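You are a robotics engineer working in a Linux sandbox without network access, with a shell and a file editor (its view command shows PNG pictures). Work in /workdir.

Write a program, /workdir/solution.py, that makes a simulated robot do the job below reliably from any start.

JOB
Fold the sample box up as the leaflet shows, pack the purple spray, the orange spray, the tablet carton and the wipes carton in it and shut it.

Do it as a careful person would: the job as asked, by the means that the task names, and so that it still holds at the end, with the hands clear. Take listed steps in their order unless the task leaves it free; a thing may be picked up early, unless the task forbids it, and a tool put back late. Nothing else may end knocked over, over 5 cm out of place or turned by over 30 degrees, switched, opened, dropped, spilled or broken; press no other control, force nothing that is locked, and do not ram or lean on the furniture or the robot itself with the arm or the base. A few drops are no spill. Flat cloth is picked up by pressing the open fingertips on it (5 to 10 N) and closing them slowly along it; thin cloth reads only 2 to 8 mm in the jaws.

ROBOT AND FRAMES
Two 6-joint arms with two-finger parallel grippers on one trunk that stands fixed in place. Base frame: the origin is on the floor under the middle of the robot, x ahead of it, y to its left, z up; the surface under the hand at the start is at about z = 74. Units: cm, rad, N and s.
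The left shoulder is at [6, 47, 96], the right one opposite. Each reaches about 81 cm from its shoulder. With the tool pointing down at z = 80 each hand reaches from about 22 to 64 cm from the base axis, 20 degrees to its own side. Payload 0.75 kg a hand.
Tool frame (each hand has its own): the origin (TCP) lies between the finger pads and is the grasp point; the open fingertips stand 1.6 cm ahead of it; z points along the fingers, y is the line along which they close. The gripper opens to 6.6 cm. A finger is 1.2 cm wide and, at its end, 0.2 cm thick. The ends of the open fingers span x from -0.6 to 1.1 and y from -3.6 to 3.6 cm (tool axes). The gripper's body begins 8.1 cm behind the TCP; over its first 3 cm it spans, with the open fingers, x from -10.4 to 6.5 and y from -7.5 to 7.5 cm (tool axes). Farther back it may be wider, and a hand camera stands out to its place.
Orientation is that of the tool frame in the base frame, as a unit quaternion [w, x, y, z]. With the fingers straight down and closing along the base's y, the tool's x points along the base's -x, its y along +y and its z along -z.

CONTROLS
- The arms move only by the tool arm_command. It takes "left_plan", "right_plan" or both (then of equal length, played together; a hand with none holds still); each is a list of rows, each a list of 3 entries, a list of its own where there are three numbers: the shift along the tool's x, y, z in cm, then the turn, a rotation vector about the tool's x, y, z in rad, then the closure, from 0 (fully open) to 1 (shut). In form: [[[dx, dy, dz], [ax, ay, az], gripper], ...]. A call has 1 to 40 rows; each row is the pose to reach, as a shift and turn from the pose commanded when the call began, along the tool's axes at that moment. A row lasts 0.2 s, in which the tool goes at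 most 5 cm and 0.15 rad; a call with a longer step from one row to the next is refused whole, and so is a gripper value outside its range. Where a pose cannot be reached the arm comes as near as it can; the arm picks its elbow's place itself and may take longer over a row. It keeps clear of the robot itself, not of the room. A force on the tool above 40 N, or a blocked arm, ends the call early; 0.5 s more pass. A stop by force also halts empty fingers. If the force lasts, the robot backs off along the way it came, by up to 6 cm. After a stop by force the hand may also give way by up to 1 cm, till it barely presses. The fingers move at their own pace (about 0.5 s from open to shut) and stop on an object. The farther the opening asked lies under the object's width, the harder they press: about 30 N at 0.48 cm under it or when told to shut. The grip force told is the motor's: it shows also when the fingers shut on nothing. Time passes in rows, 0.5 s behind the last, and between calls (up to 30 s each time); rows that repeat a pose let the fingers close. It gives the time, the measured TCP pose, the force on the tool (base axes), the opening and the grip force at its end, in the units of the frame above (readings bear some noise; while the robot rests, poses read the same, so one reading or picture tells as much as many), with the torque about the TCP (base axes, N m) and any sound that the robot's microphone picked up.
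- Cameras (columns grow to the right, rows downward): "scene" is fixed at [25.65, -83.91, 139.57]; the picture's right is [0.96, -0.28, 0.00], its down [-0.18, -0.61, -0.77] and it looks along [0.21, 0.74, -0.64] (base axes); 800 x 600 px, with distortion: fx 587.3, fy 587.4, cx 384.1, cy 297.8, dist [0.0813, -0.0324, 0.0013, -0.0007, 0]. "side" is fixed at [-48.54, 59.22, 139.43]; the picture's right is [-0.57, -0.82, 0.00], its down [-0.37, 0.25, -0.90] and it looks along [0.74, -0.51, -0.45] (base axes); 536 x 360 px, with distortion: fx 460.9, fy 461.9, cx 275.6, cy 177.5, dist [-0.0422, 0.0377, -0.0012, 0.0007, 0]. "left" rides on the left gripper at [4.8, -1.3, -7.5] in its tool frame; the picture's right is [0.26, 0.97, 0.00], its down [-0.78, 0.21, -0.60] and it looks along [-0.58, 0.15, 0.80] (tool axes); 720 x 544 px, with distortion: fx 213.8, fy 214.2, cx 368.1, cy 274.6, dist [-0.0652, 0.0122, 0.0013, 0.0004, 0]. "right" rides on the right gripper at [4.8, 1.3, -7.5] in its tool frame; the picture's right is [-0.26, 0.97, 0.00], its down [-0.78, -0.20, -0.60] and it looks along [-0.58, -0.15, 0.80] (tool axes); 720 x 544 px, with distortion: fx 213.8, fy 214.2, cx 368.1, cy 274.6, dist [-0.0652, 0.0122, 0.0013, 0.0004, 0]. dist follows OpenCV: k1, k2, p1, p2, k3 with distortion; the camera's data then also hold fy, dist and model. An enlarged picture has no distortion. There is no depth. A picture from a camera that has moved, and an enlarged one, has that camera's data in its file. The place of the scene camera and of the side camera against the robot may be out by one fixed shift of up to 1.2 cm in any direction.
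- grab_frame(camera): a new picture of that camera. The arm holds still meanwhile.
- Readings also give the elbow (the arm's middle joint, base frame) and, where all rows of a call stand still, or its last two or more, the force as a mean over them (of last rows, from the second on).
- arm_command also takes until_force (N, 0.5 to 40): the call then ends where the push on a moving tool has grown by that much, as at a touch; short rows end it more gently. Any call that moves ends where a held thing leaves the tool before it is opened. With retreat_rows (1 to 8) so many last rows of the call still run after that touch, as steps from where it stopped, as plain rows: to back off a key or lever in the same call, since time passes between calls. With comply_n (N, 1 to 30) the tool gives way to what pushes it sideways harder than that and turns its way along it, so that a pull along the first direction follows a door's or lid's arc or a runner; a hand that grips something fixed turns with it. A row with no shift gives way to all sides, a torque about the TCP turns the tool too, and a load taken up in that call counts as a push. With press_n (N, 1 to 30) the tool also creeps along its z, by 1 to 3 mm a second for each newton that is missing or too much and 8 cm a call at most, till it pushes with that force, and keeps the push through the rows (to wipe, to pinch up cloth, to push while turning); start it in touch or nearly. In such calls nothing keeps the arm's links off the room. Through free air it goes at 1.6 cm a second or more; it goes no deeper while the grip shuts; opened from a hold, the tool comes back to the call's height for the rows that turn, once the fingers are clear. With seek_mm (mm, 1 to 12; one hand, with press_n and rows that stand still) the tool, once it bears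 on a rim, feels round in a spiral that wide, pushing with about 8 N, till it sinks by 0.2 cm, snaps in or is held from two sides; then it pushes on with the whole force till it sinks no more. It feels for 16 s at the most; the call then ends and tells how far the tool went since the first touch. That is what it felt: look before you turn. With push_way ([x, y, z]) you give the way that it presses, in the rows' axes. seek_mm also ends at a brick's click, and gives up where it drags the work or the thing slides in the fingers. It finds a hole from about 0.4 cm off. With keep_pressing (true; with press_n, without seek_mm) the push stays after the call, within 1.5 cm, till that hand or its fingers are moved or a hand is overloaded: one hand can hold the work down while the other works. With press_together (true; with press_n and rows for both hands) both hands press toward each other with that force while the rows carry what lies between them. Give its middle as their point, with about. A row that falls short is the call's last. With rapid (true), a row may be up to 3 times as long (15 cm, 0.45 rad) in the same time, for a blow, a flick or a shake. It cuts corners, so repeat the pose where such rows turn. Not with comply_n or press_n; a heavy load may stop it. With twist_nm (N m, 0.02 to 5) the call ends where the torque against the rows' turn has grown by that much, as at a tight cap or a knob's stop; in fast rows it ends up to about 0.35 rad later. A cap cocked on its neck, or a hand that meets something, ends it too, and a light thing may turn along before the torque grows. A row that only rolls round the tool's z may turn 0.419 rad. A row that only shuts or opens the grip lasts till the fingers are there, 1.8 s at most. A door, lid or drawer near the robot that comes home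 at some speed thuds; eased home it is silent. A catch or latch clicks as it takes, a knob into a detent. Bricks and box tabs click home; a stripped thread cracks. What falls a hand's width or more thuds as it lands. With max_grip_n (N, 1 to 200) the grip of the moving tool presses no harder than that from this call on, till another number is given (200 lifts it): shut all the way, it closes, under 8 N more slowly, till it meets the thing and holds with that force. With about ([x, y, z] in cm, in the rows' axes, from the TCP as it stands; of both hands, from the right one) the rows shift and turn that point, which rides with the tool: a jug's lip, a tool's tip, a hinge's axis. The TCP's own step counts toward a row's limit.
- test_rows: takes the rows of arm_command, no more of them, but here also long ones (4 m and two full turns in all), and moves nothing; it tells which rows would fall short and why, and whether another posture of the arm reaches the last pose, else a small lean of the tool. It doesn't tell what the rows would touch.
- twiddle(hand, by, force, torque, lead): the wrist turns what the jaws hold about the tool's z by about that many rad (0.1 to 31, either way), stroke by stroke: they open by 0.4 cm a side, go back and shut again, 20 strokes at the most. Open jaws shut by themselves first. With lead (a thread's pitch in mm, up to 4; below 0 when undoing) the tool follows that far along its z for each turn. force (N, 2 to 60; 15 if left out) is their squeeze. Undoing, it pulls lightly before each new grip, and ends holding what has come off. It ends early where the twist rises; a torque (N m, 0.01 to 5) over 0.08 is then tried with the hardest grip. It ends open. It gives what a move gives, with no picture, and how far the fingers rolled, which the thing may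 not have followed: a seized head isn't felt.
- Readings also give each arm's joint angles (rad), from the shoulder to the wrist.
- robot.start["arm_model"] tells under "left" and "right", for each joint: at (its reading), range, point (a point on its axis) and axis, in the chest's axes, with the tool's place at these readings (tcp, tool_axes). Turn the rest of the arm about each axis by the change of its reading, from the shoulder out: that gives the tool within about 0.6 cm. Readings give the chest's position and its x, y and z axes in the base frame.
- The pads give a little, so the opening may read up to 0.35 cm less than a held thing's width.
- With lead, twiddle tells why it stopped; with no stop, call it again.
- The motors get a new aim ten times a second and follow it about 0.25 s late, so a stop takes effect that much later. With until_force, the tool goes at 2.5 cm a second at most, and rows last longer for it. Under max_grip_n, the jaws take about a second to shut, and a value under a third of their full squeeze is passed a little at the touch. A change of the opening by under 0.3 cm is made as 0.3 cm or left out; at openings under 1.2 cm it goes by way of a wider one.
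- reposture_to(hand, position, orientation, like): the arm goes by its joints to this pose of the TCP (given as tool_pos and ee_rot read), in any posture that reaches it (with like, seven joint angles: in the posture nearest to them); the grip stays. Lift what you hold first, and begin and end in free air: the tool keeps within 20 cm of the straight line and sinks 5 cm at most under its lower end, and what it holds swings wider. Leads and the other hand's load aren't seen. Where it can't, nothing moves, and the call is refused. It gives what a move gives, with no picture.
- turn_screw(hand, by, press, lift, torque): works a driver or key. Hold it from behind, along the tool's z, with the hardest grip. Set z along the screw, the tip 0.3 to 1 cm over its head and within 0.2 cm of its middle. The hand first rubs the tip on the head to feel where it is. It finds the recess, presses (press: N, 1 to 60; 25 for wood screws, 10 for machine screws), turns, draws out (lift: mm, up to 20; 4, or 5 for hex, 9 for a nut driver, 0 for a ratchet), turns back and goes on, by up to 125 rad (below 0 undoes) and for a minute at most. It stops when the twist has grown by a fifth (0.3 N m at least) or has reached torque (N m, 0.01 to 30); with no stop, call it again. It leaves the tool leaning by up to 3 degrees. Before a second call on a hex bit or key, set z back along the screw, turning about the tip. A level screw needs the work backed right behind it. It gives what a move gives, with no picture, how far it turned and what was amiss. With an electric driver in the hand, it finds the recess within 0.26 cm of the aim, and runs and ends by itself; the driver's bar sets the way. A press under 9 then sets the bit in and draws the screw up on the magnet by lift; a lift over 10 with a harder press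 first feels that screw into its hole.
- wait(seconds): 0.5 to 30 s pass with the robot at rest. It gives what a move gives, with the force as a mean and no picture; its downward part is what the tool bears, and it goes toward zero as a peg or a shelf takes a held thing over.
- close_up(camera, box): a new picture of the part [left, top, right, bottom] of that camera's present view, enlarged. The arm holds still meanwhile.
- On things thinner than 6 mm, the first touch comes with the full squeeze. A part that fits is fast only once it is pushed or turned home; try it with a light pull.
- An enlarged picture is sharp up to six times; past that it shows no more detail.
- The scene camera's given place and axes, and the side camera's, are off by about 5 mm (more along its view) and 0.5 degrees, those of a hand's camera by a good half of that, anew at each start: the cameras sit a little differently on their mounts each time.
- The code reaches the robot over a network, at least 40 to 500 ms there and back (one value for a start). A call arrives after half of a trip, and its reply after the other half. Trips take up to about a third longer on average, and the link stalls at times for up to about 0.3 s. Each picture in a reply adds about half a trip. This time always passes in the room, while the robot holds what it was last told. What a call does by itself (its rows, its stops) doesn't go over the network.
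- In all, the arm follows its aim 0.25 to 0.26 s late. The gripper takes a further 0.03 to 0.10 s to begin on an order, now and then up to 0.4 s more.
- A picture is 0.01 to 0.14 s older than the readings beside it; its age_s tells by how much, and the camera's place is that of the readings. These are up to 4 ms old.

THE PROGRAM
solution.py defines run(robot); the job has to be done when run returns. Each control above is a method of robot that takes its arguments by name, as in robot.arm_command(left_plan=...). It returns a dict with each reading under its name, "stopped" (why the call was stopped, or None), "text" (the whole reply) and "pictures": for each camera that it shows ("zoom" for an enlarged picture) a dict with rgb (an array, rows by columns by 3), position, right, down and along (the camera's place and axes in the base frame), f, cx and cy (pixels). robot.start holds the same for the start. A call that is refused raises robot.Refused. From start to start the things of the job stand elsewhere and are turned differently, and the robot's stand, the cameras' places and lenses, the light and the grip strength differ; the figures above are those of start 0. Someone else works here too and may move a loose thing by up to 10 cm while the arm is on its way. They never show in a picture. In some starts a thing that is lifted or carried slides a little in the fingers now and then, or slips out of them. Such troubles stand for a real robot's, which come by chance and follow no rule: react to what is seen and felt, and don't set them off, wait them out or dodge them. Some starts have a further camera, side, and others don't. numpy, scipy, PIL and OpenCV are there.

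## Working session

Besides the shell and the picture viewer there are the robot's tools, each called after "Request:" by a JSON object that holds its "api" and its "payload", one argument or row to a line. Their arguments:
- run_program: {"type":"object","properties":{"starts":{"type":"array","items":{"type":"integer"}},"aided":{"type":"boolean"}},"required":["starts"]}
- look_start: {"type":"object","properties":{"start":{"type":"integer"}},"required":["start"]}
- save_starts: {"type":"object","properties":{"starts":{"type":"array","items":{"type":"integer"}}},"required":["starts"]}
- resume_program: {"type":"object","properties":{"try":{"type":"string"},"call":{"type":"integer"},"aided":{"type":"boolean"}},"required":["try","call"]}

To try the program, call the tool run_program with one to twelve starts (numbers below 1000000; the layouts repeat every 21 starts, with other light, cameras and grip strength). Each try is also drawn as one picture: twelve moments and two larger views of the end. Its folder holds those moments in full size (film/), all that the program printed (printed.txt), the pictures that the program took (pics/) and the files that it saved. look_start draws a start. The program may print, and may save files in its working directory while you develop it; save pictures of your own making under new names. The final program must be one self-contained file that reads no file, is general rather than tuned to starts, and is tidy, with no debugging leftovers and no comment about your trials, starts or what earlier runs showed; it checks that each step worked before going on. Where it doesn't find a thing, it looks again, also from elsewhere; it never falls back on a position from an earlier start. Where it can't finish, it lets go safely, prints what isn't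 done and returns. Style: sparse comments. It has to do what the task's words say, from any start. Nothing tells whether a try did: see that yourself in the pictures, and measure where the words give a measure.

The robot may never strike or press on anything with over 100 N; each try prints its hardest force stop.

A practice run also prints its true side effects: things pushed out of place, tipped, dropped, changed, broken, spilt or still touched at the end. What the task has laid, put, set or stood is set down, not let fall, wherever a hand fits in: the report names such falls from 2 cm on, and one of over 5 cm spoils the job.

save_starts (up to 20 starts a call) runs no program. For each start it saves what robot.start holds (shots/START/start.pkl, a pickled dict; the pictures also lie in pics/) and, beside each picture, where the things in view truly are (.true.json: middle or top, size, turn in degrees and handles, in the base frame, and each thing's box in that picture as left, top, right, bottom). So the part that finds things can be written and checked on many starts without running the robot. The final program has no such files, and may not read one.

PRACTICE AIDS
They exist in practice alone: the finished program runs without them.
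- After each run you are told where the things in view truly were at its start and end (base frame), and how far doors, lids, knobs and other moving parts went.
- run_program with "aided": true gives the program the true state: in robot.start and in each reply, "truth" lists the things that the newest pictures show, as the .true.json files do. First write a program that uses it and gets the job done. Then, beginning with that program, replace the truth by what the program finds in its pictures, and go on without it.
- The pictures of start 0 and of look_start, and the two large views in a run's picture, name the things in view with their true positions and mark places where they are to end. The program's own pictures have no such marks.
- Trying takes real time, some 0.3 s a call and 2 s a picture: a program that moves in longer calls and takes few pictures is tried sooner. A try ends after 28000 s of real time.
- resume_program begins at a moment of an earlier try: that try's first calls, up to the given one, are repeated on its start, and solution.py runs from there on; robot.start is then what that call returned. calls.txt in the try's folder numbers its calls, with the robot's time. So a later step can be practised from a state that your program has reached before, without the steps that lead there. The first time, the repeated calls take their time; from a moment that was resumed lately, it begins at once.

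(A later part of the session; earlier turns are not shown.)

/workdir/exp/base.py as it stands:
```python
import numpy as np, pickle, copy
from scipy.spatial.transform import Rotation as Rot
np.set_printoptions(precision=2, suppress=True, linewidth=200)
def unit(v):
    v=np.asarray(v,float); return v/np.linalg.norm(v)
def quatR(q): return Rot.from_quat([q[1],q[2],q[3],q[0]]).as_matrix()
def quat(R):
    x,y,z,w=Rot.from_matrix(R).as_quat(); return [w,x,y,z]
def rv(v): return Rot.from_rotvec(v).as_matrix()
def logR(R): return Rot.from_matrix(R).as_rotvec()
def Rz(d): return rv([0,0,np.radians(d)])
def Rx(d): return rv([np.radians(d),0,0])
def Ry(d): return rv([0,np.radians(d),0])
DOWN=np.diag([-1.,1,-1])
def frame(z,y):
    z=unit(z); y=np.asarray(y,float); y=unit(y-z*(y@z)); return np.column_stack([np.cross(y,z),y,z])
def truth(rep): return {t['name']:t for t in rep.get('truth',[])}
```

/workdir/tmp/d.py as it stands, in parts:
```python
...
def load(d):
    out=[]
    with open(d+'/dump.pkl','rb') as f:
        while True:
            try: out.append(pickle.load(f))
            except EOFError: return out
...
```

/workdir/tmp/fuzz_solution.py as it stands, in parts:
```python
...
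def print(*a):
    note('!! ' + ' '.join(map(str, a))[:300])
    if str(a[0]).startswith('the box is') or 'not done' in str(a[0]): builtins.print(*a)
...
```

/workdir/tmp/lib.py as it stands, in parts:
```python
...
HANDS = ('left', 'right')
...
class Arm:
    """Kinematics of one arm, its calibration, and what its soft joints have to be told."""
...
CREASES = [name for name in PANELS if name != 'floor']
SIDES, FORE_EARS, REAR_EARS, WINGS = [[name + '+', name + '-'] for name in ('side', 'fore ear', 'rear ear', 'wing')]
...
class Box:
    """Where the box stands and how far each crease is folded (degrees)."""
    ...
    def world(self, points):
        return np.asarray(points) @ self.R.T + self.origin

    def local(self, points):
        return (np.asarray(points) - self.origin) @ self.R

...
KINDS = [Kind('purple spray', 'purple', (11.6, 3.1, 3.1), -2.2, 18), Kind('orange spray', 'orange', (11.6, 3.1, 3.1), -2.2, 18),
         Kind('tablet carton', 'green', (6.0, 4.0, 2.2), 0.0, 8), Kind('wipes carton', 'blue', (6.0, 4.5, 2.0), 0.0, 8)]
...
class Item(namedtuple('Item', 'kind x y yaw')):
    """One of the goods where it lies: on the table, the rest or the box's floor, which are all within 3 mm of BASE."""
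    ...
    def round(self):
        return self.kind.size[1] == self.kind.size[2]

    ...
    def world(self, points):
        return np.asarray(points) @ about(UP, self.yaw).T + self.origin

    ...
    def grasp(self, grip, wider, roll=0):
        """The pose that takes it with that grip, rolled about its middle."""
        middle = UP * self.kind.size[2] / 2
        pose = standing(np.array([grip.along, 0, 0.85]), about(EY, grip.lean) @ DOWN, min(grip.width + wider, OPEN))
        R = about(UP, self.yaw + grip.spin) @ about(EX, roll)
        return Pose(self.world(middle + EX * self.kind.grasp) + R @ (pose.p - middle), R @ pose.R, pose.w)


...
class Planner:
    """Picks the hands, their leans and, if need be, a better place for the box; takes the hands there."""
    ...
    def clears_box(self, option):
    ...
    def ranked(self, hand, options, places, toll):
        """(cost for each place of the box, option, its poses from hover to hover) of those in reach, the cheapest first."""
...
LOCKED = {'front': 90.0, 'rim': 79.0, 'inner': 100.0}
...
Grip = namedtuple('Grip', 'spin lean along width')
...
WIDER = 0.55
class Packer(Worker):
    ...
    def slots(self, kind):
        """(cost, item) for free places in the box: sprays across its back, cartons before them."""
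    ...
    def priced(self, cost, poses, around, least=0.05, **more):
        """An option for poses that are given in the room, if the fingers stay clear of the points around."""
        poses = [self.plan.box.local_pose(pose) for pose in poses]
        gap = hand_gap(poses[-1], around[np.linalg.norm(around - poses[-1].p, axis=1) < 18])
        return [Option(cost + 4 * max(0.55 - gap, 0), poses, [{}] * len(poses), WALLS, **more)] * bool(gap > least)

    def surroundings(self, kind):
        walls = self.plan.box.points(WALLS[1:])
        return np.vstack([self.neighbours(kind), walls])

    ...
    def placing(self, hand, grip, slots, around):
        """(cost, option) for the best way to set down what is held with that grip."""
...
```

```bash
cd /workdir && cat fuzz.py; cat mock.py | head -220; cat tmp/fuzz1.txt | grep -v "folded, packed" | cut -c1-220
```

```text
"""random layouts in the kinematic mock: python3 fuzz.py SEED"""
import sys,os,runpy,copy
exec(open('/workdir/mock.py').read().split("if __name__")[0])
seed=int(sys.argv[1]); os.environ['SEED']=str(seed); m=Mock(0); rng=np.random.default_rng(seed); U=rng.uniform
S=runpy.run_path('/workdir/tmp/fuzz_solution.py'); from scipy.spatial import cKDTree
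T={t['name']:t for t in m.start['truth']}
while True:
    e=U(18,30); x=np.clip(e+U(12,21),35,48); y=U(-19,-3); yaw=U(-31,31)
    P=S['Box'](x,y,yaw).world(S['Box'](x,y,yaw).points())[:,:2]
    if P[:,0].min()>e-3: break
def free(Q,gap): return cKDTree(P).query(Q)[0].min()>gap
while True:
    rx,ry,ra=e+U(3,16),U(14,26),U(-180,180); c,s=np.cos(np.radians(ra)),np.sin(np.radians(ra))
    Q=np.array([(rx+a*c-b*s,ry+a*s+b*c) for a in np.linspace(-6.5,6.5,9) for b in np.linspace(-6.5,6.5,9)])
    if free(Q,1.5) and Q[:,0].min()>e-1: break
P=np.vstack([P,Q])
def put(n,x,y,a): T[n]['centre'][:2]=[float(x),float(y)]; T[n]['yaw']=float(a)
put('sample box',x,y,yaw+180); put('purple spray',rx+3.2*c,ry+3.2*s,ra); put('orange spray',rx-3.2*c,ry-3.2*s,ra)
for n in('tablet carton','wipes carton'):
    while True:
        cx,cy=e+U(12,44),U(0,31)
        if cx<73 and free([(cx,cy)],6.5): break
    put(n,cx,cy,U(-180,180)); P=np.vstack([P,[(cx+a,cy+b) for a in(-2,2) for b in(-2,2)]])
m.edge=e+U(-0.5,1)
d=f'/tmp/mk/f{seed}'; os.makedirs(d,exist_ok=True); os.chdir(d); os.system('rm -f log.txt dump.pkl')
print(f'edge {e:.0f} '+' '.join(f"{k[:3]}({T[k]['centre'][0]:.0f},{T[k]['centre'][1]:.0f},{T[k]['yaw']:.0f})" for k in ('sample box','purple spray','orange spray','tablet carton','wipes carton')))
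S['run'](m)
"""kinematics-only stand-in to catch crashes and reach errors: python3 mock.py START [start.pkl]"""
import sys,json,runpy,os,pickle
exec(open('/workdir/exp/base.py').read()); exec(open('/workdir/exp/kin.py').read())
class Mock:
    class Refused(Exception): pass
    def __init__(s,n):
        s.start=pickle.load(open(f'/workdir/shots/{n}/start.pkl','rb')); T={}
        for c in ['scene','left','right','side']:
            for t in json.load(open(f'/workdir/shots/{n}/pics/000_{c}.true.json'))['things']: T[t['name']]=t
        s.items={}; s.chaos=float(os.environ.get('CHAOS',0)); s.noise=1; np.random.seed(n+int(os.environ.get('SEED',0))); s.edge=[25,24,30,23.5,27.5,28.5,30,25,27.5,20.5,23.5,24,23,24,24,18,30,25,28.5,23.5][n]; s.start['truth']=list(T.values()); s.T=[]; s.t=0; s.K={h:Kin(h) for h in('left','right')}; s.calls=0
        s.cmd={h:(np.array(s.start[h+'_tool_pos']),DOWN) for h in s.K}; s.q={h:joints(s.start,h) for h in s.K}; s.g={h:0 for h in s.K}
    def rep(s):
        s.calls+=1; r={'stopped':None,'text':'time','time_s':round(s.t,1),'truth':s.T,'pictures':{}}
        for h in s.K:
            q=s.q[h].copy(); q[1]+=0.018; p,R=s.K[h].fk(q)
            r.update({h+'_tool_pos':p.tolist(),h+'_ee_rot':quat(R),h+'_joint angles':np.insert(q,2,0).tolist(),h+'_force':[0,0,0],h+'_ft_torque':[0,0,0],h+'_opening':6.6*(1-s.g[h]),h+'_finger_force':0})
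        return r
    def arm_command(s,left_plan=None,right_plan=None,**k):
        stop=np.random.rand()<s.chaos; cut=np.random.rand()
        for h,P in(('left',left_plan),('right',right_plan)):
            if not P: continue
            if stop: P=P[:int(len(P)*cut)+1]
            assert 1<=len(P)<=40; p0,R0=s.cmd[h]; pp,RR=p0,R0
            for d,a,g in P:
                p,R=p0+R0@d,R0@rv(a); assert 0<=g<=1
                if np.linalg.norm(p-pp)>5 or np.linalg.norm(logR(RR.T@R))>.15: raise s.Refused(f'step {np.linalg.norm(p-pp)} {np.linalg.norm(logR(RR.T@R))}')
                q=s.K[h].ik(p,R,s.q[h]); assert q is not None,(h,p); s.q[h]=q; pp,RR=p,R; s.g[h]=g
            s.cmd[h]=(p,R); n=len(P)
        s.t+=n*.2+1; r=s.rep()
        if stop: r['stopped']='stopped: the force on the tool passed its limit at 40 N'
        return r
    def reposture_to(s,hand,position,orientation,like=None):
        s.cmd[hand]=(np.array(position),quatR(orientation)); s.q[hand]=s.K[hand].ik(*s.cmd[hand]); assert s.q[hand] is not None; s.t+=2; return s.rep()
    def test_rows(s,**k): return {'text':'ok'}
    def wait(s,seconds): s.t+=seconds; return s.rep()
    def grab_frame(s,camera): return {'pictures':{camera:s.start['pictures'][camera]},'truth':s.T}
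    def close_up(s,camera,box): return {'pictures':{'zoom':s.start['pictures'][camera]},'truth':s.T}
if __name__=='__main__':
    m=Mock(int(sys.argv[1])); d='/tmp/mk/'+sys.argv[1]; os.makedirs(d,exist_ok=True); os.chdir(d); os.system('rm -f log.txt dump.pkl')
    runpy.run_path('/workdir/solution.py')['run'](m); print('mock ok',m.t,m.calls)
6: edge 24 sam(40,-13,172) pur(42,24,63) ora(39,19,63) tab(64,0,172) wip(63,24,-163) the tablet carton is not packed; not done: packing it, shutting it  drags 6 puts 2 !! 13
9: edge 28 sam(43,-9,197) pur(39,27,130) ora(43,23,130) tab(70,1,-23) wip(72,24,-66) the tablet carton is not packed; not done: packing it, shutting it  drags 7 puts 2 !! 13
12: edge 21 sam(42,-16,160) pur(30,22,-87) ora(30,28,-87) tab(63,29,137) wip(54,27,-33) the purple spray is not packed; not done: packing it, shutting it  drags 6 puts 4 !! 13
14: edge 28 sam(43,-8,202) pur(39,24,94) ora(40,17,94) tab(63,14,26) wip(64,2,53) the wipes carton is not packed; not done: packing it, shutting it  drags 8 puts 3 !! 13
16: edge 25 sam(41,-17,171) pur(34,17,135) ora(38,12,135) tab(64,1,109) wip(67,31,59) the tablet carton is not packed; not done: packing it, shutting it  drags 8 puts 2 !! 13
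18: edge 30 sam(47,-9,185) pur(40,27,140) ora(45,23,140) tab(72,1,86) wip(63,19,50) the tablet carton is not packed; not done: packing it, shutting it  drags 8 puts 2 !! 13
24: edge 22 sam(38,-10,180) pur(30,23,135) ora(35,19,135) tab(60,22,-32) wip(64,1,109) the wipes carton is not packed; not done: packing it, shutting it  drags 7 puts 3 !! 13
25: edge 20 sam(35,-16,172) pur(33,12,-99) ora(34,19,-99) tab(56,28,-53) wip(57,5,15) the wipes carton is not packed; not done: packing it, shutting it  drags 5 puts 9 !! 1
33: edge 23 sam(40,-4,165) pur(34,25,-2) ora(28,25,-2) tab(61,21,55) wip(64,1,18) the wipes carton is not packed; not done: packing it, shutting it  drags 6 puts 3 !! 13
36: edge 20 sam(36,-5,174) pur(35,27,48) ora(31,23,48) tab(61,29,-58) wip(50,29,16) the wipes carton is not packed; not done: packing it, shutting it  drags 6 puts 9 !! 1
46: edge 29 sam(42,-15,188) pur(42,23,89) ora(42,17,89) tab(69,15,106) wip(66,2,-142) the wipes carton is not packed; not done: packing it, shutting it  drags 8 puts 4 !! 13
47: edge 30 sam(44,-16,202) pur(39,19,90) ora(39,13,90) tab(67,17,116) wip(70,6,40) the wipes carton is not packed; not done: packing it, shutting it  drags 7 puts 3 !! 13
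49: edge 22 sam(40,-13,188) pur(33,17,99) ora(34,11,99) tab(66,16,-140) wip(46,22,156) the wipes carton is not packed; not done: packing it, shutting it  drags 8 puts 10 !! 1
50: edge 27 sam(47,-10,209) pur(38,16,-84) ora(37,22,-84) tab(71,12,-62) wip(68,0,36) the tablet carton is not packed; not done: packing it, shutting it  drags 8 puts 2 !! 13
55: edge 28 sam(48,-16,163) pur(38,26,74) ora(36,20,74) tab(70,2,-3) wip(51,19,-165) the tablet carton is not packed; not done: packing it, shutting it  drags 7 puts 2 !! 13
63: edge 25 sam(46,-16,180) pur(28,19,176) ora(35,19,176) tab(53,15,-115) wip(65,4,6) the wipes carton is not packed; not done: packing it, shutting it  drags 4 puts 3 !! 13
65: edge 29 sam(46,-13,202) pur(38,22,147) ora(43,18,147) tab(58,14,-22) wip(66,1,-115) the wipes carton is not packed; not done: packing it, shutting it  drags 9 puts 3 !! 14
73: edge 23 sam(42,-17,160) pur(35,21,110) ora(38,15,110) tab(64,3,-37) wip(48,29,117) the tablet carton is not packed; not done: packing it, shutting it  drags 5 puts 2 !! 13
74: edge 29 sam(45,-8,190) pur(36,20,-179) ora(42,20,-179) tab(65,30,100) wip(66,1,-125) the wipes carton is not packed; not done: packing it, shutting it  drags 11 puts 3 !! 13
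77: edge 27 sam(44,-15,170) pur(38,19,-133) ora(42,24,-133) tab(71,22,-122) wip(68,5,-58) the wipes carton is not packed; not done: packing it, shutting it  drags 6 puts 4 !! 13
78: edge 23 sam(43,-11,201) pur(35,21,-96) ora(36,28,-96) tab(65,4,-24) wip(65,16,-75) the tablet carton is not packed; not done: packing it, shutting it  drags 8 puts 2 !! 13
82: edge 30 sam(48,-16,210) pur(38,22,-99) ora(39,28,-99) tab(53,27,-152) wip(66,4,37) the wipes carton is not packed; not done: packing it, shutting it  drags 9 puts 3 !! 13
87: edge 25 sam(44,-16,179) pur(37,17,14) ora(30,15,14) tab(53,23,-72) wip(66,0,-163) the wipes carton is not packed; not done: packing it, shutting it  drags 8 puts 3 !! 13
89: edge 24 sam(45,-7,190) pur(40,22,-90) ora(40,28,-90) tab(66,5,89) wip(66,15,41) the tablet carton is not packed; not done: packing it, shutting it  drags 9 puts 2 !! 13
100: edge 30 sam(47,-6,205) pur(42,23,-2) ora(36,23,-2) tab(69,25,69) wip(68,2,9) the wipes carton is not packed; not done: packing it, shutting it  drags 12 puts 3 !! 13
106: edge 30 sam(42,-17,178) pur(47,13,-63) ora(44,19,-63) tab(44,30,-126) wip(65,12,7) the wipes carton is not packed; not done: packing it, shutting it  drags 7 puts 3 !! 13
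108: edge 28 sam(46,-17,171) pur(45,21,43) ora(41,17,43) tab(72,6,-56) wip(64,20,140) the tablet carton is not packed; not done: packing it, shutting it  drags 9 puts 2 !! 13
```

```bash
cd /workdir && python3 - <<'E'
import json
for n in range(20):
    T={}
    for c in ['scene','left','right','side']:
        try:
            for t in json.load(open(f'shots/{n}/pics/000_{c}.true.json'))['things']: T[t['name']]=t
        except Exception as e: pass
    print(n,' '.join(f"{k[:3]}({T[k]['centre'][0]:.0f},{T[k]['centre'][1]:.0f},{T[k]['yaw']:.0f})" for k in ('sample box','purple spray','orange spray','tablet carton','wipes carton') if k in T))
E
for s in 25 36 49 3 12; do echo == $s; grep -v "stroke\|op \|sweep\|bent\|miss" /tmp/mk/f$s/log.txt | tail -22 | cut -c1-170; done
```

```text
0 sam(43,-14,165) pur(32,20,-25) ora(37,17,-25) tab(66,16,137) wip(54,18,91)
1 sam(42,-8,175) pur(40,24,-171) ora(34,23,-171) tab(49,18,-111) wip(59,28,-99)
2 sam(45,-5,-178) pur(37,22,-3) ora(44,22,-3) tab(63,12,94) wip(63,21,13)
3 sam(45,-18,-178) pur(40,11,85) ora(41,17,85) tab(57,3,110) wip(62,15,-139)
4 sam(45,-3,171) pur(39,26,-76) ora(40,20,-76) tab(54,25,130) wip(67,22,-146)
5 sam(46,-3,-158) pur(41,26,-8) ora(47,25,-8) tab(71,25,-24) wip(61,17,-103)
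6 sam(48,-7,-165) pur(39,18,92) ora(39,24,92) tab(72,23,26) wip(59,25,72)
7 sam(42,-10,-173) pur(34,25,-65) ora(36,19,-65) tab(49,27,-71) wip(54,17,-116)
8 sam(44,-7,161) pur(40,26,-87) ora(41,20,-87) tab(57,19,-26) wip(67,27,-105)
9 sam(38,-9,176) pur(28,26,-92) ora(27,20,-92) tab(50,14,4) wip(52,25,37)
10 sam(44,-10,-155) pur(37,20,-131) ora(33,16,-131) tab(49,20,-77) wip(63,18,-163)
11 sam(46,-11,-154) pur(35,20,-87) ora(36,14,-87) tab(49,22,118) wip(57,20,63)
12 sam(43,-13,-166) pur(36,21,-85) ora(36,14,-85) tab(55,9,5) wip(60,18,-99)
13 sam(43,-9,153) pur(38,18,176) ora(31,18,176) tab(47,16,-169) wip(61,21,-108)
14 sam(42,-19,169) pur(37,20,-114) ora(35,14,-114) tab(51,12,44) wip(63,20,-109)
15 sam(36,-4,152) pur(28,20,67) ora(31,25,67) tab(44,27,-106) wip(56,19,148)
16 sam(41,-4,176) pur(40,26,-78) ora(42,19,-78) tab(55,23,-90) wip(62,25,104)
17 sam(40,-8,154) pur(42,19,-166) ora(36,17,-166) tab(52,15,7) wip(64,11,54)
18 sam(46,-5,-169) pur(29,26,-77) ora(31,20,-77) tab(42,28,-73) wip(50,26,24)
19 sam(35,-7,-149) pur(34,24,180) ora(27,24,180) tab(59,18,53) wip(47,20,164)
== 25
 943 1348   gripped 0.0 0N [0. 0.] | err 0.0,0.0,0 true 57.1,4.5,75.0,15 tilt 0
 965 1377   check wipes carton False [17.38 -2.9   0.3 ] -90 | err -13.1,-10.5,75 true 57.1,4.5,75.0,15 tilt 0
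 973 1394 pick right wipes carton (Grip(spin=0, lean=12, along=0, width=4.5), 0) | err -13.1,-10.5,75 true 57.1,4.5,75.0,15 tilt 0
 975 1396   between True | err -13.1,-10.5,75 true 57.1,4.5,75.0,15 tilt 0
 979 1402   gripped 0.0 0N [0. 0.] | err -13.1,-10.5,75 true 57.1,4.5,75.0,15 tilt 0
1001 1430   check wipes carton False [17.16 -2.89  0.3 ] -180 | err -13.1,-10.5,-15 true 57.1,4.5,75.0,15 tilt 0
1006 1435 pick right wipes carton (Grip(spin=0, lean=12, along=0, width=4.5), 0) | err -13.1,-10.5,-15 true 57.1,4.5,75.0,15 tilt 0
1008 1437   between True | err -13.1,-10.5,-15 true 57.1,4.5,75.0,15 tilt 0
1012 1443   gripped 0.0 0N [0. 0.] | err -13.1,-10.5,-15 true 57.1,4.5,75.0,15 tilt 0
1032 1462   check wipes carton False [17.2  -2.79  0.3 ] -180 | err -13.1,-10.5,-15 true 57.1,4.5,75.0,15 tilt 0
1037 1467 pick right wipes carton (Grip(spin=0, lean=12, along=0, width=4.5), 0) | err -13.1,-10.5,-15 true 57.1,4.5,75.0,15 tilt 0
1039 1470   between True | err -13.1,-10.5,-15 true 57.1,4.5,75.0,15 tilt 0
1043 1475   gripped 0.0 0N [0. 0.] | err -13.1,-10.5,-15 true 57.1,4.5,75.0,15 tilt 0
1063 1495   check wipes carton False [17.17 -2.74  0.3 ] -180 | err -13.1,-10.5,-15 true 57.1,4.5,75.0,15 tilt 0
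1068 1500 pick right wipes carton (Grip(spin=0, lean=12, along=0, width=4.5), 0) | err -13.1,-10.5,-15 true 57.1,4.5,75.0,15 tilt 0
1070 1502   between True | err -13.1,-10.5,-15 true 57.1,4.5,75.0,15 tilt 0
1074 1508   gripped 0.0 0N [0. 0.] | err -13.1,-10.5,-15 true 57.1,4.5,75.0,15 tilt 0
1094 1528   check wipes carton False [17.32 -2.85  0.3 ] -180 | err -13.1,-10.5,-15 true 57.1,4.5,75.0,15 tilt 0
1099 1533 pick right wipes carton (Grip(spin=0, lean=12, along=0, width=4.5), 0) | err -13.1,-10.5,-15 true 57.1,4.5,75.0,15 tilt 0
1101 1535   between True | err -13.1,-10.5,-15 true 57.1,4.5,75.0,15 tilt 0
1105 1540   gripped 0.0 0N [0. 0.] | err -13.1,-10.5,-15 true 57.1,4.5,75.0,15 tilt 0
1125 1560 !! the wipes carton is not packed; not done: packing it, shutting it
== 36
 956 1352   gripped 0.0 0N [0. 0.] | err 0.0,0.0,0 true 50.3,28.8,75.0,16 tilt 0
 976 1373   check wipes carton False [16.44  6.97  0.3 ] -12 | err -6.3,-13.8,-16 true 50.3,28.8,75.0,16 tilt 0
 981 1378 pick left wipes carton (Grip(spin=0, lean=0, along=0, width=4.5), 0) | err -6.3,-13.8,-16 true 50.3,28.8,75.0,16 tilt 0
 983 1380   between True | err -6.3,-13.8,-16 true 50.3,28.8,75.0,16 tilt 0
 987 1386   gripped 0.0 0N [0. 0.] | err -6.3,-13.8,-16 true 50.3,28.8,75.0,16 tilt 0
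1007 1405   check wipes carton False [16.31  7.05  0.3 ] -12 | err -6.3,-13.8,-16 true 50.3,28.8,75.0,16 tilt 0
1012 1410 pick left wipes carton (Grip(spin=0, lean=0, along=0, width=4.5), 0) | err -6.3,-13.8,-16 true 50.3,28.8,75.0,16 tilt 0
1014 1413   between True | err -6.3,-13.8,-16 true 50.3,28.8,75.0,16 tilt 0
1018 1418   gripped 0.0 0N [0. 0.] | err -6.3,-13.8,-16 true 50.3,28.8,75.0,16 tilt 0
1038 1438   check wipes carton False [16.17  7.04  0.3 ] -12 | err -6.3,-13.8,-16 true 50.3,28.8,75.0,16 tilt 0
1043 1443 pick left wipes carton (Grip(spin=0, lean=0, along=0, width=4.5), 0) | err -6.3,-13.8,-16 true 50.3,28.8,75.0,16 tilt 0
1045 1445   between True | err -6.3,-13.8,-16 true 50.3,28.8,75.0,16 tilt 0
1049 1451   gripped 0.0 0N [0. 0.] | err -6.3,-13.8,-16 true 50.3,28.8,75.0,16 tilt 0
1069 1470   check wipes carton False [16.35  7.25  0.3 ] -12 | err -6.3,-13.8,-16 true 50.3,28.8,75.0,16 tilt 0
1074 1475 pick left wipes carton (Grip(spin=0, lean=0, along=0, width=4.5), 0) | err -6.3,-13.8,-16 true 50.3,28.8,75.0,16 tilt 0
1076 1478   between True | err -6.3,-13.8,-16 true 50.3,28.8,75.0,16 tilt 0
1080 1483   gripped 0.0 0N [0. 0.] | err -6.3,-13.8,-16 true 50.3,28.8,75.0,16 tilt 0
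1100 1503   check wipes carton False [16.39  7.02  0.3 ] -12 | err -6.3,-13.8,-16 true 50.3,28.8,75.0,16 tilt 0
1105 1508 pick left wipes carton (Grip(spin=0, lean=0, along=0, width=4.5), 0) | err -6.3,-13.8,-16 true 50.3,28.8,75.0,16 tilt 0
1107 1510   between True | err -6.3,-13.8,-16 true 50.3,28.8,75.0,16 tilt 0
1111 1515   gripped 0.0 0N [0. 0.] | err -6.3,-13.8,-16 true 50.3,28.8,75.0,16 tilt 0
1131 1535 !! the wipes carton is not packed; not done: packing it, shutting it
== 49
1007 1443   gripped 0.0 0N [0. 0.] | err 0.0,0.0,0 true 46.3,22.3,75.0,156 tilt 0
1029 1468   check wipes carton False [25.46  9.21  0.3 ] -24 | err 0.7,-10.3,24 true 46.3,22.3,75.0,156 tilt 0
1034 1472 pick left wipes carton (Grip(spin=180, lean=0, along=0, width=4.5), 0) | err 0.7,-10.3,24 true 46.3,22.3,75.0,156 tilt 0
1036 1475   between True | err 0.7,-10.3,24 true 46.3,22.3,75.0,156 tilt 0
1040 1480   gripped 0.0 0N [0. 0.] | err 0.7,-10.3,24 true 46.3,22.3,75.0,156 tilt 0
1060 1500   check wipes carton False [25.58  9.11  0.3 ] -24 | err 0.7,-10.3,24 true 46.3,22.3,75.0,156 tilt 0
1065 1505 pick left wipes carton (Grip(spin=180, lean=0, along=0, width=4.5), 0) | err 0.7,-10.3,24 true 46.3,22.3,75.0,156 tilt 0
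1067 1507   between True | err 0.7,-10.3,24 true 46.3,22.3,75.0,156 tilt 0
1071 1513   gripped 0.0 0N [0. 0.] | err 0.7,-10.3,24 true 46.3,22.3,75.0,156 tilt 0
1091 1532   check wipes carton False [25.37  9.    0.3 ] -24 | err 0.7,-10.3,24 true 46.3,22.3,75.0,156 tilt 0
1096 1537 pick left wipes carton (Grip(spin=180, lean=0, along=0, width=4.5), 0) | err 0.7,-10.3,24 true 46.3,22.3,75.0,156 tilt 0
1098 1540   between True | err 0.7,-10.3,24 true 46.3,22.3,75.0,156 tilt 0
1102 1545   gripped 0.0 0N [0. 0.] | err 0.7,-10.3,24 true 46.3,22.3,75.0,156 tilt 0
1122 1565   check wipes carton False [25.31  8.97  0.3 ] -24 | err 0.7,-10.3,24 true 46.3,22.3,75.0,156 tilt 0
1127 1570 pick left wipes carton (Grip(spin=180, lean=0, along=0, width=4.5), 0) | err 0.7,-10.3,24 true 46.3,22.3,75.0,156 tilt 0
1129 1572   between True | err 0.7,-10.3,24 true 46.3,22.3,75.0,156 tilt 0
1133 1577   gripped 0.0 0N [0. 0.] | err 0.7,-10.3,24 true 46.3,22.3,75.0,156 tilt 0
1153 1597   check wipes carton False [25.4   9.08  0.3 ] -24 | err 0.7,-10.3,24 true 46.3,22.3,75.0,156 tilt 0
1158 1602 pick left wipes carton (Grip(spin=180, lean=0, along=0, width=4.5), 0) | err 0.7,-10.3,24 true 46.3,22.3,75.0,156 tilt 0
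1160 1604   between True | err 0.7,-10.3,24 true 46.3,22.3,75.0,156 tilt 0
1164 1610   gripped 0.0 0N [0. 0.] | err 0.7,-10.3,24 true 46.3,22.3,75.0,156 tilt 0
1184 1630 !! the wipes carton is not packed; not done: packing it, shutting it
== 3
 964 1414   check tablet carton False [20.95 15.06  0.3 ] -10 | err 0.0,0.0,0 true 59.6,18.1,75.1,-10 tilt 0
 969 1420 pick left tablet carton (Grip(spin=0, lean=-24, along=0, width=4.0), 0) | err 0.0,0.0,0 true 59.6,18.1,75.1,-10 tilt 0
 971 1422   between True | err 0.0,0.0,0 true 59.6,18.1,75.1,-10 tilt 0
 975 1428   gripped 0.0 0N [0. 0.] | err 0.0,0.0,0 true 59.6,18.1,75.1,-10 tilt 0
 995 1450   check tablet carton True [3.76 2.4  0.3 ] -90 | err -17.3,-12.6,-80 true 59.6,18.1,75.1,-10 tilt 0
 995 1450   check wipes carton False [17.31 -2.13  0.3 ] 75 | err 0.0,0.0,0 true 55.8,0.9,75.0,75 tilt 0
1003 1464 pick right wipes carton (Grip(spin=0, lean=-46, along=0, width=4.5), 0) | err 0.0,0.0,0 true 55.8,0.9,75.0,75 tilt 0
1005 1467   between True | err 0.0,0.0,0 true 55.8,0.9,75.0,75 tilt 0
1009 1472   gripped 0.0 0N [0. 0.] | err 0.0,0.0,0 true 55.8,0.9,75.0,75 tilt 0
1013 1475 !! there is no place for the wipes carton
1019 1482 !! there is no place for the wipes carton
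1025 1489 !! there is no place for the wipes carton
1031 1496 !! there is no place for the wipes carton
1037 1503 !! there is no place for the wipes carton
1043 1509 !! there is no place for the wipes carton
1049 1516 !! there is no place for the wipes carton
1055 1523 !! there is no place for the wipes carton
1061 1530 !! there is no place for the wipes carton
1067 1537 !! there is no place for the wipes carton
1073 1543 !! there is no place for the wipes carton
1079 1550 !! the wipes carton is not packed; not done: packing it, shutting it
1079 1550 !! there is no place for the wipes carton
== 12
 966 1389 !! no hand can take the purple spray
 972 1396   check purple spray False [ 7.5  -8.44  0.3 ] -167 | err 5.2,-26.8,-171 true 30.3,21.9,76.1,3 tilt 90
 972 1396 !! no hand can take the purple spray
 978 1403   check purple spray False [ 7.46 -8.44  0.3 ] -167 | err 5.2,-26.8,-171 true 30.3,21.9,76.1,3 tilt 90
 978 1403 !! no hand can take the purple spray
 984 1410   check purple spray False [ 7.5  -8.46  0.3 ] -167 | err 5.2,-26.8,-171 true 30.3,21.9,76.1,3 tilt 90
 984 1410 !! no hand can take the purple spray
 990 1417   check purple spray False [ 7.42 -8.5   0.3 ] -167 | err 5.2,-26.8,-171 true 30.3,21.9,76.1,3 tilt 90
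 990 1417 !! no hand can take the purple spray
 996 1423   check purple spray False [ 7.43 -8.5   0.3 ] -167 | err 5.2,-26.8,-171 true 30.3,21.9,76.1,3 tilt 90
 996 1423 !! no hand can take the purple spray
1002 1430   check purple spray False [ 7.4  -8.53  0.3 ] -167 | err 5.2,-26.8,-171 true 30.3,21.9,76.1,3 tilt 90
1002 1430 !! no hand can take the purple spray
1008 1437   check purple spray False [ 7.5  -8.47  0.3 ] -167 | err 5.2,-26.8,-171 true 30.3,21.9,76.1,3 tilt 90
1008 1437 !! no hand can take the purple spray
1014 1444   check purple spray False [ 7.5  -8.64  0.3 ] -167 | err 5.2,-26.8,-171 true 30.3,21.9,76.1,3 tilt 90
1014 1444 !! no hand can take the purple spray
1020 1451   check purple spray False [ 7.39 -8.62  0.3 ] -167 | err 5.2,-26.8,-171 true 30.3,21.9,76.1,3 tilt 90
1020 1451 !! no hand can take the purple spray
1026 1457   check purple spray False [ 7.3  -8.44  0.3 ] -167 | err 5.2,-26.8,-171 true 30.3,21.9,76.1,3 tilt 90
1026 1457 !! no hand can take the purple spray
1032 1464 !! the purple spray is not packed; not done: packing it, shutting it
```

```bash
cd /workdir && for s in 25 36 49 12; do echo == $s; grep " drag \| put \| check " /tmp/mk/f$s/log.txt | head -22 | cut -c1-130; done; grep -n "packed" src/*.py | cut -c1-200
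```

```text
== 25
 210  340  drag right to (38.6,-15.4,-36) | (35.0,-15.5,-8) side+=0 side-=0
 320  493  drag right to (28.9,-12.1,0) | (35.0,-15.5,-8) side+=0 side-=0
 363  555  drag right to (39.2,-15.1,-12) | (35.0,-15.5,-8) side+=0 side-=0
 506  765  drag right to (37.8,-11.5,0) | (35.0,-15.5,-8) side+=0 side-=0
 815 1171   check purple spray False [-6.07 24.3   0.3 ] -8 | err 0.0,0.0,0 true 32.7,12.3,76.1,-9 tilt 90
 830 1197  drag right to (26.6,-3.0,-0) | (35.0,-15.5,-8) side+=0 side-=0
 858 1243 put [-0.07 -5.62  0.3 ] 180 cost 0.2 op 0.0 | err -6.2,-20.9,-172 true 32.7,12.3,76.1,-9 tilt 90
 868 1252   check purple spray True [-0.07 -5.62  0.3 ] 180 | err -6.2,-20.9,-172 true 32.7,12.3,76.1,-9 tilt 90
 868 1252   check orange spray False [ 6.94 21.68  0.3 ] -8 | err 0.0,0.0,0 true 33.6,18.6,76.1,-9 tilt 90
 889 1277 put [-0.05 -1.91  0.3 ] -0 cost 9.0 op 0.0 | err -7.1,-23.6,8 true 33.6,18.6,76.1,-9 tilt 90
 899 1287   check orange spray True [-0.05 -1.91  0.3 ] -0 | err -7.1,-23.6,8 true 33.6,18.6,76.1,-9 tilt 90
 899 1287   check tablet carton False [29.7  31.63  0.3 ] -52 | err 0.0,0.0,0 true 56.5,28.4,75.1,-53 tilt 0
 922 1323 put [3.76 3.35 0.3 ] 90 cost 0.0 op 0.0 | err -26.1,-28.1,-38 true 56.5,28.4,75.1,-53 tilt 0
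 932 1333   check tablet carton True [3.76 2.4  0.3 ] 90 | err -26.1,-29.1,-38 true 56.5,28.4,75.1,-53 tilt 0
 932 1333   check wipes carton False [30.48  7.69  0.3 ] 15 | err 0.0,0.0,0 true 57.1,4.5,75.0,15 tilt 0
 955 1368 put [17.38 -2.9   0.3 ] -90 cost 20.2 op 0.0 | err -13.1,-10.5,75 true 57.1,4.5,75.0,15 tilt 0
 965 1377   check wipes carton False [17.38 -2.9   0.3 ] -90 | err -13.1,-10.5,75 true 57.1,4.5,75.0,15 tilt 0
 991 1421 put [17.16 -2.89  0.3 ] -180 cost 20.2 op 0.0 | err -13.1,-10.5,-15 true 57.1,4.5,75.0,15 tilt 0
1001 1430   check wipes carton False [17.16 -2.89  0.3 ] -180 | err -13.1,-10.5,-15 true 57.1,4.5,75.0,15 tilt 0
1022 1453 put [17.2  -2.79  0.3 ] -180 cost 20.2 op 0.0 | err -13.1,-10.5,-15 true 57.1,4.5,75.0,15 tilt 0
1032 1462   check wipes carton False [17.2  -2.79  0.3 ] -180 | err -13.1,-10.5,-15 true 57.1,4.5,75.0,15 tilt 0
1053 1486 put [17.17 -2.74  0.3 ] -180 cost 20.2 op 0.0 | err -13.1,-10.5,-15 true 57.1,4.5,75.0,15 tilt 0
== 36
 184  296  drag right to (39.7,-5.0,-36) | (35.8,-4.7,-6) side+=0 side-=0
 306  460  drag right to (35.5,-5.3,0) | (35.8,-4.7,-6) side+=0 side-=0
 349  524  drag right to (37.7,-8.0,-24) | (35.8,-4.7,-6) side+=0 side-=0
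 423  638  drag right to (37.8,-7.9,12) | (35.8,-4.7,-6) side+=0 side-=0
 508  762  drag right to (33.5,-4.5,12) | (35.8,-4.7,-6) side+=0 side-=0
 835 1193   check purple spray False [ 8.14 30.48  0.3 ] 126 | err 0.0,0.0,0 true 35.2,27.4,76.1,138 tilt 90
 850 1220  drag left to (29.4,4.9,12) | (35.8,-4.7,-6) side+=0 side-=0
 871 1246 put [-1.53 -5.83  0.3 ] -180 cost 0.2 op 0.0 | err -6.2,-28.4,54 true 35.2,27.4,76.1,138 tilt 90
 881 1256   check purple spray True [-1.53 -5.83  0.3 ] -180 | err -6.2,-28.4,54 true 35.2,27.4,76.1,138 tilt 90
 881 1256   check orange spray False [ 5.2  16.91  0.3 ] 126 | err 0.0,0.0,0 true 30.9,22.7,76.1,138 tilt 90
 902 1283 put [ 0.07 -1.24  0.3 ] -180 cost 8.8 op 0.0 | err -1.3,-19.0,54 true 30.9,22.7,76.1,138 tilt 90
 912 1292   check orange spray True [ 0.07 -1.24  0.3 ] -180 | err -1.3,-19.0,54 true 30.9,22.7,76.1,138 tilt 90
 912 1292   check tablet carton False [35.86 17.03  0.3 ] -70 | err 0.0,0.0,0 true 60.9,28.8,75.1,-58 tilt 0
 935 1327 put [3.7  3.68 0.3 ] 90 cost 0.2 op 0.0 | err -28.8,-19.6,-20 true 60.9,28.8,75.1,-58 tilt 0
 945 1337   check tablet carton True [3.7 2.4 0.3] 90 | err -28.5,-20.9,-20 true 60.9,28.8,75.1,-58 tilt 0
 945 1337   check wipes carton False [25.52 19.2   0.3 ] 4 | err 0.0,0.0,0 true 50.3,28.8,75.0,16 tilt 0
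 966 1364 put [16.44  6.97  0.3 ] -12 cost 20.2 op 0.0 | err -6.3,-13.8,-16 true 50.3,28.8,75.0,16 tilt 0
 976 1373   check wipes carton False [16.44  6.97  0.3 ] -12 | err -6.3,-13.8,-16 true 50.3,28.8,75.0,16 tilt 0
 997 1396 put [16.31  7.05  0.3 ] -12 cost 20.2 op 0.0 | err -6.3,-13.8,-16 true 50.3,28.8,75.0,16 tilt 0
1007 1405   check wipes carton False [16.31  7.05  0.3 ] -12 | err -6.3,-13.8,-16 true 50.3,28.8,75.0,16 tilt 0
1028 1429 put [16.17  7.04  0.3 ] -12 cost 20.2 op 0.0 | err -6.3,-13.8,-16 true 50.3,28.8,75.0,16 tilt 0
1038 1438   check wipes carton False [16.17  7.04  0.3 ] -12 | err -6.3,-13.8,-16 true 50.3,28.8,75.0,16 tilt 0
== 49
  98  178  drag right to (33.7,-12.7,8) | (39.7,-12.7,8) side+=0 side-=0
 204  326  drag right to (37.7,-13.1,8) | (39.7,-12.7,8) side+=0 side-=0
 318  490  drag right to (31.4,-13.0,8) | (39.7,-12.7,8) side+=0 side-=0
 361  554  drag right to (41.1,-13.1,0) | (39.7,-12.7,8) side+=0 side-=0
 499  747  drag right to (37.2,-12.8,-0) | (39.7,-12.7,8) side+=0 side-=0
 572  841  drag right to (31.1,-6.7,12) | (39.7,-12.7,8) side+=0 side-=0
 693 1007  drag right to (31.6,-7.2,36) | (39.7,-12.7,8) side+=0 side-=0
 746 1086  drag left to (27.7,-7.4,24) | (39.7,-12.7,8) side+=0 side-=0
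 857 1245   check purple spray False [15.43 20.02  0.3 ] 165 | err 0.0,0.0,0 true 33.4,17.3,76.1,189 tilt 90
 883 1282 put [ 0.17 -5.1   0.3 ] -180 cost 2.5 op 0.0 | err -3.9,-29.1,15 true 33.4,17.3,76.1,189 tilt 90
 893 1292   check purple spray True [ 0.17 -5.1   0.3 ] -180 | err -3.9,-29.1,15 true 33.4,17.3,76.1,189 tilt 90
 893 1292   check orange spray False [13.95 13.7   0.3 ] 165 | err 0.0,0.0,0 true 34.4,11.0,76.1,189 tilt 90
 918 1328 put [-0.06 -1.46  0.3 ] 0 cost 9.8 op 0.0 | err -6.6,-19.5,-165 true 34.4,11.0,76.1,189 tilt 90
 928 1337   check orange spray True [-0.06 -1.46  0.3 ] 0 | err -6.6,-19.5,-165 true 34.4,11.0,76.1,189 tilt 90
 928 1337   check tablet carton False [44.89  5.13  0.3 ] -164 | err 0.0,0.0,0 true 66.2,15.8,75.1,-140 tilt 0
 949 1365 put [16.83 -3.15  0.3 ] 156 cost 20.2 op 0.0 | err -22.2,-18.8,-40 true 66.2,15.8,75.1,-140 tilt 0
 959 1374   check tablet carton False [16.83 -3.15  0.3 ] 156 | err -22.2,-18.8,-40 true 66.2,15.8,75.1,-140 tilt 0
 983 1412 put [3.51 3.29 0.3 ] -90 cost 0.0 op 0.0 | err -36.9,-18.1,74 true 66.2,15.8,75.1,-140 tilt 0
 993 1422   check tablet carton True [3.51 2.4  0.3 ] -90 | err -36.5,-18.9,74 true 66.2,15.8,75.1,-140 tilt 0
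 993 1422   check wipes carton False [28.96 18.95  0.3 ] 132 | err 0.0,0.0,0 true 46.3,22.3,75.0,156 tilt 0
1019 1458 put [25.46  9.21  0.3 ] -24 cost 20.5 op 0.0 | err 0.7,-10.3,24 true 46.3,22.3,75.0,156 tilt 0
1029 1468   check wipes carton False [25.46  9.21  0.3 ] -24 | err 0.7,-10.3,24 true 46.3,22.3,75.0,156 tilt 0
== 12
 288  433  drag right to (38.8,-11.8,12) | (41.5,-16.0,-20) side+=0 side-=0
 331  501  drag right to (38.7,-8.8,-24) | (41.5,-16.0,-20) side+=0 side-=0
 407  619  drag right to (38.8,-8.8,12) | (41.5,-16.0,-20) side+=0 side-=0
 490  740  drag right to (29.1,-8.5,12) | (41.5,-16.0,-20) side+=0 side-=0
 666  968  drag left to (34.3,0.8,12) | (41.5,-16.0,-20) side+=0 side-=0
 817 1189   check purple spray False [ 0.62 21.62  0.3 ] -9 | err 0.0,0.0,0 true 30.3,21.9,76.1,3 tilt 90
 843 1229 put [ 0.09 -5.46  0.3 ] 180 cost 0.2 op 0.0 | err 5.2,-26.8,-171 true 30.3,21.9,76.1,3 tilt 90
 853 1239   check purple spray True [ 0.09 -5.46  0.3 ] 180 | err 5.2,-26.8,-171 true 30.3,21.9,76.1,3 tilt 90
 853 1239   check orange spray False [ 1.8  28.17  0.3 ] -9 | err 0.0,0.0,0 true 29.9,28.3,76.1,3 tilt 90
 865 1256  drag left to (28.2,3.4,0) | (41.5,-16.0,-20) side+=0 side-=0
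 888 1289 put [-1.56 -5.69  0.3 ] -180 cost 0.2 op 0.0 | err -3.4,-30.5,177 true 29.9,28.3,76.1,3 tilt 90
 898 1298   check orange spray True [-1.56 -5.69  0.3 ] -180 | err -3.4,-30.5,177 true 29.9,28.3,76.1,3 tilt 90
 898 1298   check tablet carton False [35.12 25.19  0.3 ] 137 | err 0.0,0.0,0 true 63.3,28.6,75.1,137 tilt 0
 919 1331 put [3.62 3.36 0.3 ] -90 cost 0.0 op 0.0 | err -31.5,-21.7,-47 true 63.3,28.6,75.1,137 tilt 0
 929 1340   check tablet carton True [3.62 2.4  0.3 ] -90 | err -31.5,-22.7,-47 true 63.3,28.6,75.1,137 tilt 0
 929 1340   check wipes carton False [25.53 23.53  0.3 ] -33 | err 0.0,0.0,0 true 53.8,27.0,75.0,-33 tilt 0
 950 1373 put [-3.59  2.26  0.3 ] 180 cost 0.6 op 0.0 | err -29.3,-21.0,33 true 53.8,27.0,75.0,-33 tilt 0
 960 1382   check wipes carton True [-3.59  2.26  0.3 ] 180 | err -29.3,-21.0,33 true 53.8,27.0,75.0,-33 tilt 0
 960 1382   check purple spray False [ 7.41 -8.58  0.3 ] -168 | err 5.2,-26.8,-171 true 30.3,21.9,76.1,3 tilt 90
 966 1389   check purple spray False [ 7.34 -8.58  0.3 ] -168 | err 5.2,-26.8,-171 true 30.3,21.9,76.1,3 tilt 90
 972 1396   check purple spray False [ 7.5  -8.44  0.3 ] -167 | err 5.2,-26.8,-171 true 30.3,21.9,76.1,3 tilt 90
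 978 1403   check purple spray False [ 7.46 -8.44  0.3 ] -167 | err 5.2,-26.8,-171 true 30.3,21.9,76.1,3 tilt 90
src/f_plan.py:52:        self.goods, self.packed, self.things, self.platform = {}, {}, NOTHING, PLATFORM_X
src/f_plan.py:151:            if cost > 2.5 + len(self.packed) and may_shift:
src/h_eyes.py:257:        """The goods that are packed or held, whose edges could be taken for the box's."""
src/h_eyes.py:258:        return [item.points() for item in self.plan.packed.values()] + [
src/h_eyes.py:290:        """Bring the goods that are not yet packed up to date, as far as these views show them."""
src/h_eyes.py:293:            item = None if kind in plan.packed else spot(views, kind)
src/i_work.py:120:        return wall_grips(marks, tilt, *(2.6, 2.8) * bool(self.plan.packed))
src/i_work.py:160:        """Move the box to where it can be both packed and shut."""
src/j_fold.py:203:            ways, where = (wall_holds, self.plan.box) if self.plan.packed else (floor_holds, [(0, -2), (-5, -1), (5, -1), (-5.5, 2), (5.5, 2)])
src/k_pack.py:22:        return [item for item in {**self.plan.goods, **self.plan.packed}.values() if item.kind != kind]
src/k_pack.py:35:            xs = (-4.8, -3.7, 3.7, 4.8) + (0,) * (len(self.plan.packed) > 2)
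src/k_pack.py:189:        """Look where a thing lies; tells whether it is packed."""
src/k_pack.py:191:        self.plan.packed.pop(kind, None)
src/k_pack.py:193:        (self.plan.packed if self.stowed(item) else self.plan.goods)[kind] = item
src/k_pack.py:195:        return kind in self.plan.packed
src/k_pack.py:213:        raise Trouble(f'the {kind.name} is not packed')
src/l_job.py:25:    print('the box is folded, packed and shut')
```

```bash
cd /workdir && cat lib.sh; ./lib.sh; cat > tmp/dbg36.py <<'E'
import sys; sys.path.insert(0,'/workdir/tmp')
from lib import *
class B: pass
body=B(); body.arm={h:Arm(h) for h in HANDS}; body.load={}
plan=Planner(body); eyes=B(); eyes.plan=plan; eyes.body=body; eyes.rest={}
ang={**dict.fromkeys(CREASES,0.0),**LOCKED,**dict.fromkeys(SIDES+FORE_EARS+REAR_EARS+WINGS,90.0),'flap':58,'back':27}
for (bx,by,byaw),items in (((29.4,4.9,12),[(-1.53,-5.83,180),(0.07,-1.24,180),(3.7,2.4,90)]),((26.6,-3,0),[(-0.07,-5.62,180),(-0.05,-1.91,0),(3.76,2.4,90)]),((27.7,-7.4,24),[(0.17,-5.1,180),(-0.06,-1.46,0),(3.51,2.4,-90)])):
    plan.box=plan.home=Box(bx,by,byaw,ang); plan.table_edge=20
    plan.packed={k:Item(k,*plan.box.world((x,y,0))[:2],byaw+a) for k,(x,y,a) in zip(KINDS,items)}
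    P=Packer(eyes); k=KINDS[3]
    sl=P.slots(k); print(len(sl),[(round(c,1),*np.round(plan.box.local(i.origin)[:2],2),round(i.yaw-byaw)) for c,i in sl[:12]])
    around=P.surroundings(k); body.load={'left':1}
    for hand in HANDS:
      for spin,lean in itertools.product((0,90),(0,12,-12,24,-24,34,-34)):
        g=Grip(spin,lean,0,k.size[spin==0])
        opts=[o for c,i in sl for o in P.priced(c,[i.grasp(g,WIDER,0)],around,args=i)]
        r=plan.ranked(hand,opts,[plan.box],0)
        ok=[o for c,o,p in r if plan.clears_box(o)]
        print(hand,spin,lean,len(opts),len(r),len(ok),P.placing(hand,g,sl,around)[0])
E
python3 tmp/dbg36.py
```

```text
#!/bin/bash
cd /workdir; cat src/[a-z]_*.py exp/truth_eyes.py > tmp/lib.py; echo "def note(*a,**k): pass" >> tmp/lib.py
36 [(np.float64(0.0), np.float64(-3.7), np.float64(3.4), 0), (np.float64(0.0), np.float64(-3.7), np.float64(3.4), 180), (np.float64(0.1), np.float64(-3.7), np.float64(3.15), 0), (np.float64(0.1), np.float64(-3.7), np.float64(3.15), 180), (np.float64(0.2), np.float64(-3.7), np.float64(3.65), 0), (np.float64(0.2), np.float64(-3.7), np.float64(3.65), 90), (np.float64(0.2), np.float64(-3.7), np.float64(3.65), 180), (np.float64(0.2), np.float64(-3.7), np.float64(3.65), 270), (np.float64(0.3), np.float64(-3.7), np.float64(2.9), 0), (np.float64(0.3), np.float64(-3.7), np.float64(2.9), 180), (np.float64(0.3), np.float64(-3.7), np.float64(3.9), 0), (np.float64(0.3), np.float64(-3.7), np.float64(3.9), 90)]
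left 0 0 8 0 0 inf
left 0 12 8 0 0 inf
left 0 -12 8 0 0 inf
left 0 24 3 0 0 inf
left 0 -24 4 0 0 inf
left 0 34 2 0 0 inf
left 0 -34 2 0 0 inf
left 90 0 14 0 0 inf
left 90 12 12 0 0 inf
left 90 -12 14 0 0 inf
left 90 24 7 0 0 inf
left 90 -24 10 0 0 inf
left 90 34 5 0 0 inf
left 90 -34 7 0 0 inf
right 0 0 8 0 0 inf
right 0 12 8 0 0 inf
right 0 -12 8 0 0 inf
right 0 24 3 0 0 inf
right 0 -24 4 0 0 inf
right 0 34 2 0 0 inf
right 0 -34 2 0 0 inf
right 90 0 14 0 0 inf
right 90 12 12 0 0 inf
right 90 -12 14 0 0 inf
right 90 24 7 0 0 inf
right 90 -24 10 0 0 inf
right 90 34 5 0 0 inf
right 90 -34 7 0 0 inf
60 [(np.float64(0.0), np.float64(-3.7), np.float64(3.4), 0), (np.float64(0.0), np.float64(-3.7), np.float64(3.4), 90), (np.float64(0.0), np.float64(-3.7), np.float64(3.4), 180), (np.float64(0.0), np.float64(-3.7), np.float64(3.4), 270), (np.float64(0.1), np.float64(-3.7), np.float64(3.15), 0), (np.float64(0.1), np.float64(-3.7), np.float64(3.15), 90), (np.float64(0.1), np.float64(-3.7), np.float64(3.15), 180), (np.float64(0.1), np.float64(-3.7), np.float64(3.15), 270), (np.float64(0.2), np.float64(-3.7), np.float64(3.65), 0), (np.float64(0.2), np.float64(-3.7), np.float64(3.65), 90), (np.float64(0.2), np.float64(-3.7), np.float64(3.65), 180), (np.float64(0.2), np.float64(-3.7), np.float64(3.65), 270)]
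left 0 0 24 0 0 inf
left 0 12 20 0 0 inf
left 0 -12 24 2 2 2.2832333609683833
left 0 24 7 0 0 inf
left 0 -24 16 0 0 inf
left 0 34 5 0 0 inf
left 0 -34 5 0 0 inf
left 90 0 20 0 0 inf
left 90 12 18 0 0 inf
left 90 -12 20 0 0 inf
left 90 24 13 0 0 inf
left 90 -24 16 0 0 inf
left 90 34 8 0 0 inf
left 90 -34 11 0 0 inf
right 0 0 24 0 0 inf
right 0 12 20 0 0 inf
right 0 -12 24 2 2 2.2832333609683833
right 0 24 7 0 0 inf
right 0 -24 16 0 0 inf
right 0 34 5 0 0 inf
right 0 -34 5 0 0 inf
right 90 0 20 0 0 inf
right 90 12 18 0 0 inf
right 90 -12 20 0 0 inf
right 90 24 13 0 0 inf
right 90 -24 16 0 0 inf
right 90 34 8 0 0 inf
right 90 -34 11 0 0 inf
44 [(np.float64(0.0), np.float64(-3.7), np.float64(3.4), 0), (np.float64(0.0), np.float64(-3.7), np.float64(3.4), 90), (np.float64(0.0), np.float64(-3.7), np.float64(3.4), 180), (np.float64(0.0), np.float64(-3.7), np.float64(3.4), 270), (np.float64(0.1), np.float64(-3.7), np.float64(3.15), 0), (np.float64(0.1), np.float64(-3.7), np.float64(3.15), 180), (np.float64(0.2), np.float64(-3.7), np.float64(3.65), 0), (np.float64(0.2), np.float64(-3.7), np.float64(3.65), 90), (np.float64(0.2), np.float64(-3.7), np.float64(3.65), 180), (np.float64(0.2), np.float64(-3.7), np.float64(3.65), 270), (np.float64(0.3), np.float64(-3.7), np.float64(2.9), 0), (np.float64(0.3), np.float64(-3.7), np.float64(2.9), 180)]
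left 0 0 12 0 0 inf
left 0 12 12 0 0 inf
left 0 -12 12 0 0 inf
left 0 24 4 0 0 inf
left 0 -24 8 0 0 inf
left 0 34 3 0 0 inf
left 0 -34 3 0 0 inf
left 90 0 16 0 0 inf
left 90 12 14 0 0 inf
left 90 -12 16 0 0 inf
left 90 24 9 0 0 inf
left 90 -24 12 0 0 inf
left 90 34 6 0 0 inf
left 90 -34 8 0 0 inf
right 0 0 12 0 0 inf
right 0 12 12 0 0 inf
right 0 -12 12 0 0 inf
right 0 24 4 0 0 inf
right 0 -24 8 0 0 inf
right 0 34 3 0 0 inf
right 0 -34 3 0 0 inf
right 90 0 16 0 0 inf
right 90 12 14 0 0 inf
right 90 -12 16 0 0 inf
right 90 24 9 0 0 inf
right 90 -24 12 0 0 inf
right 90 34 6 0 0 inf
right 90 -34 8 0 0 inf
```

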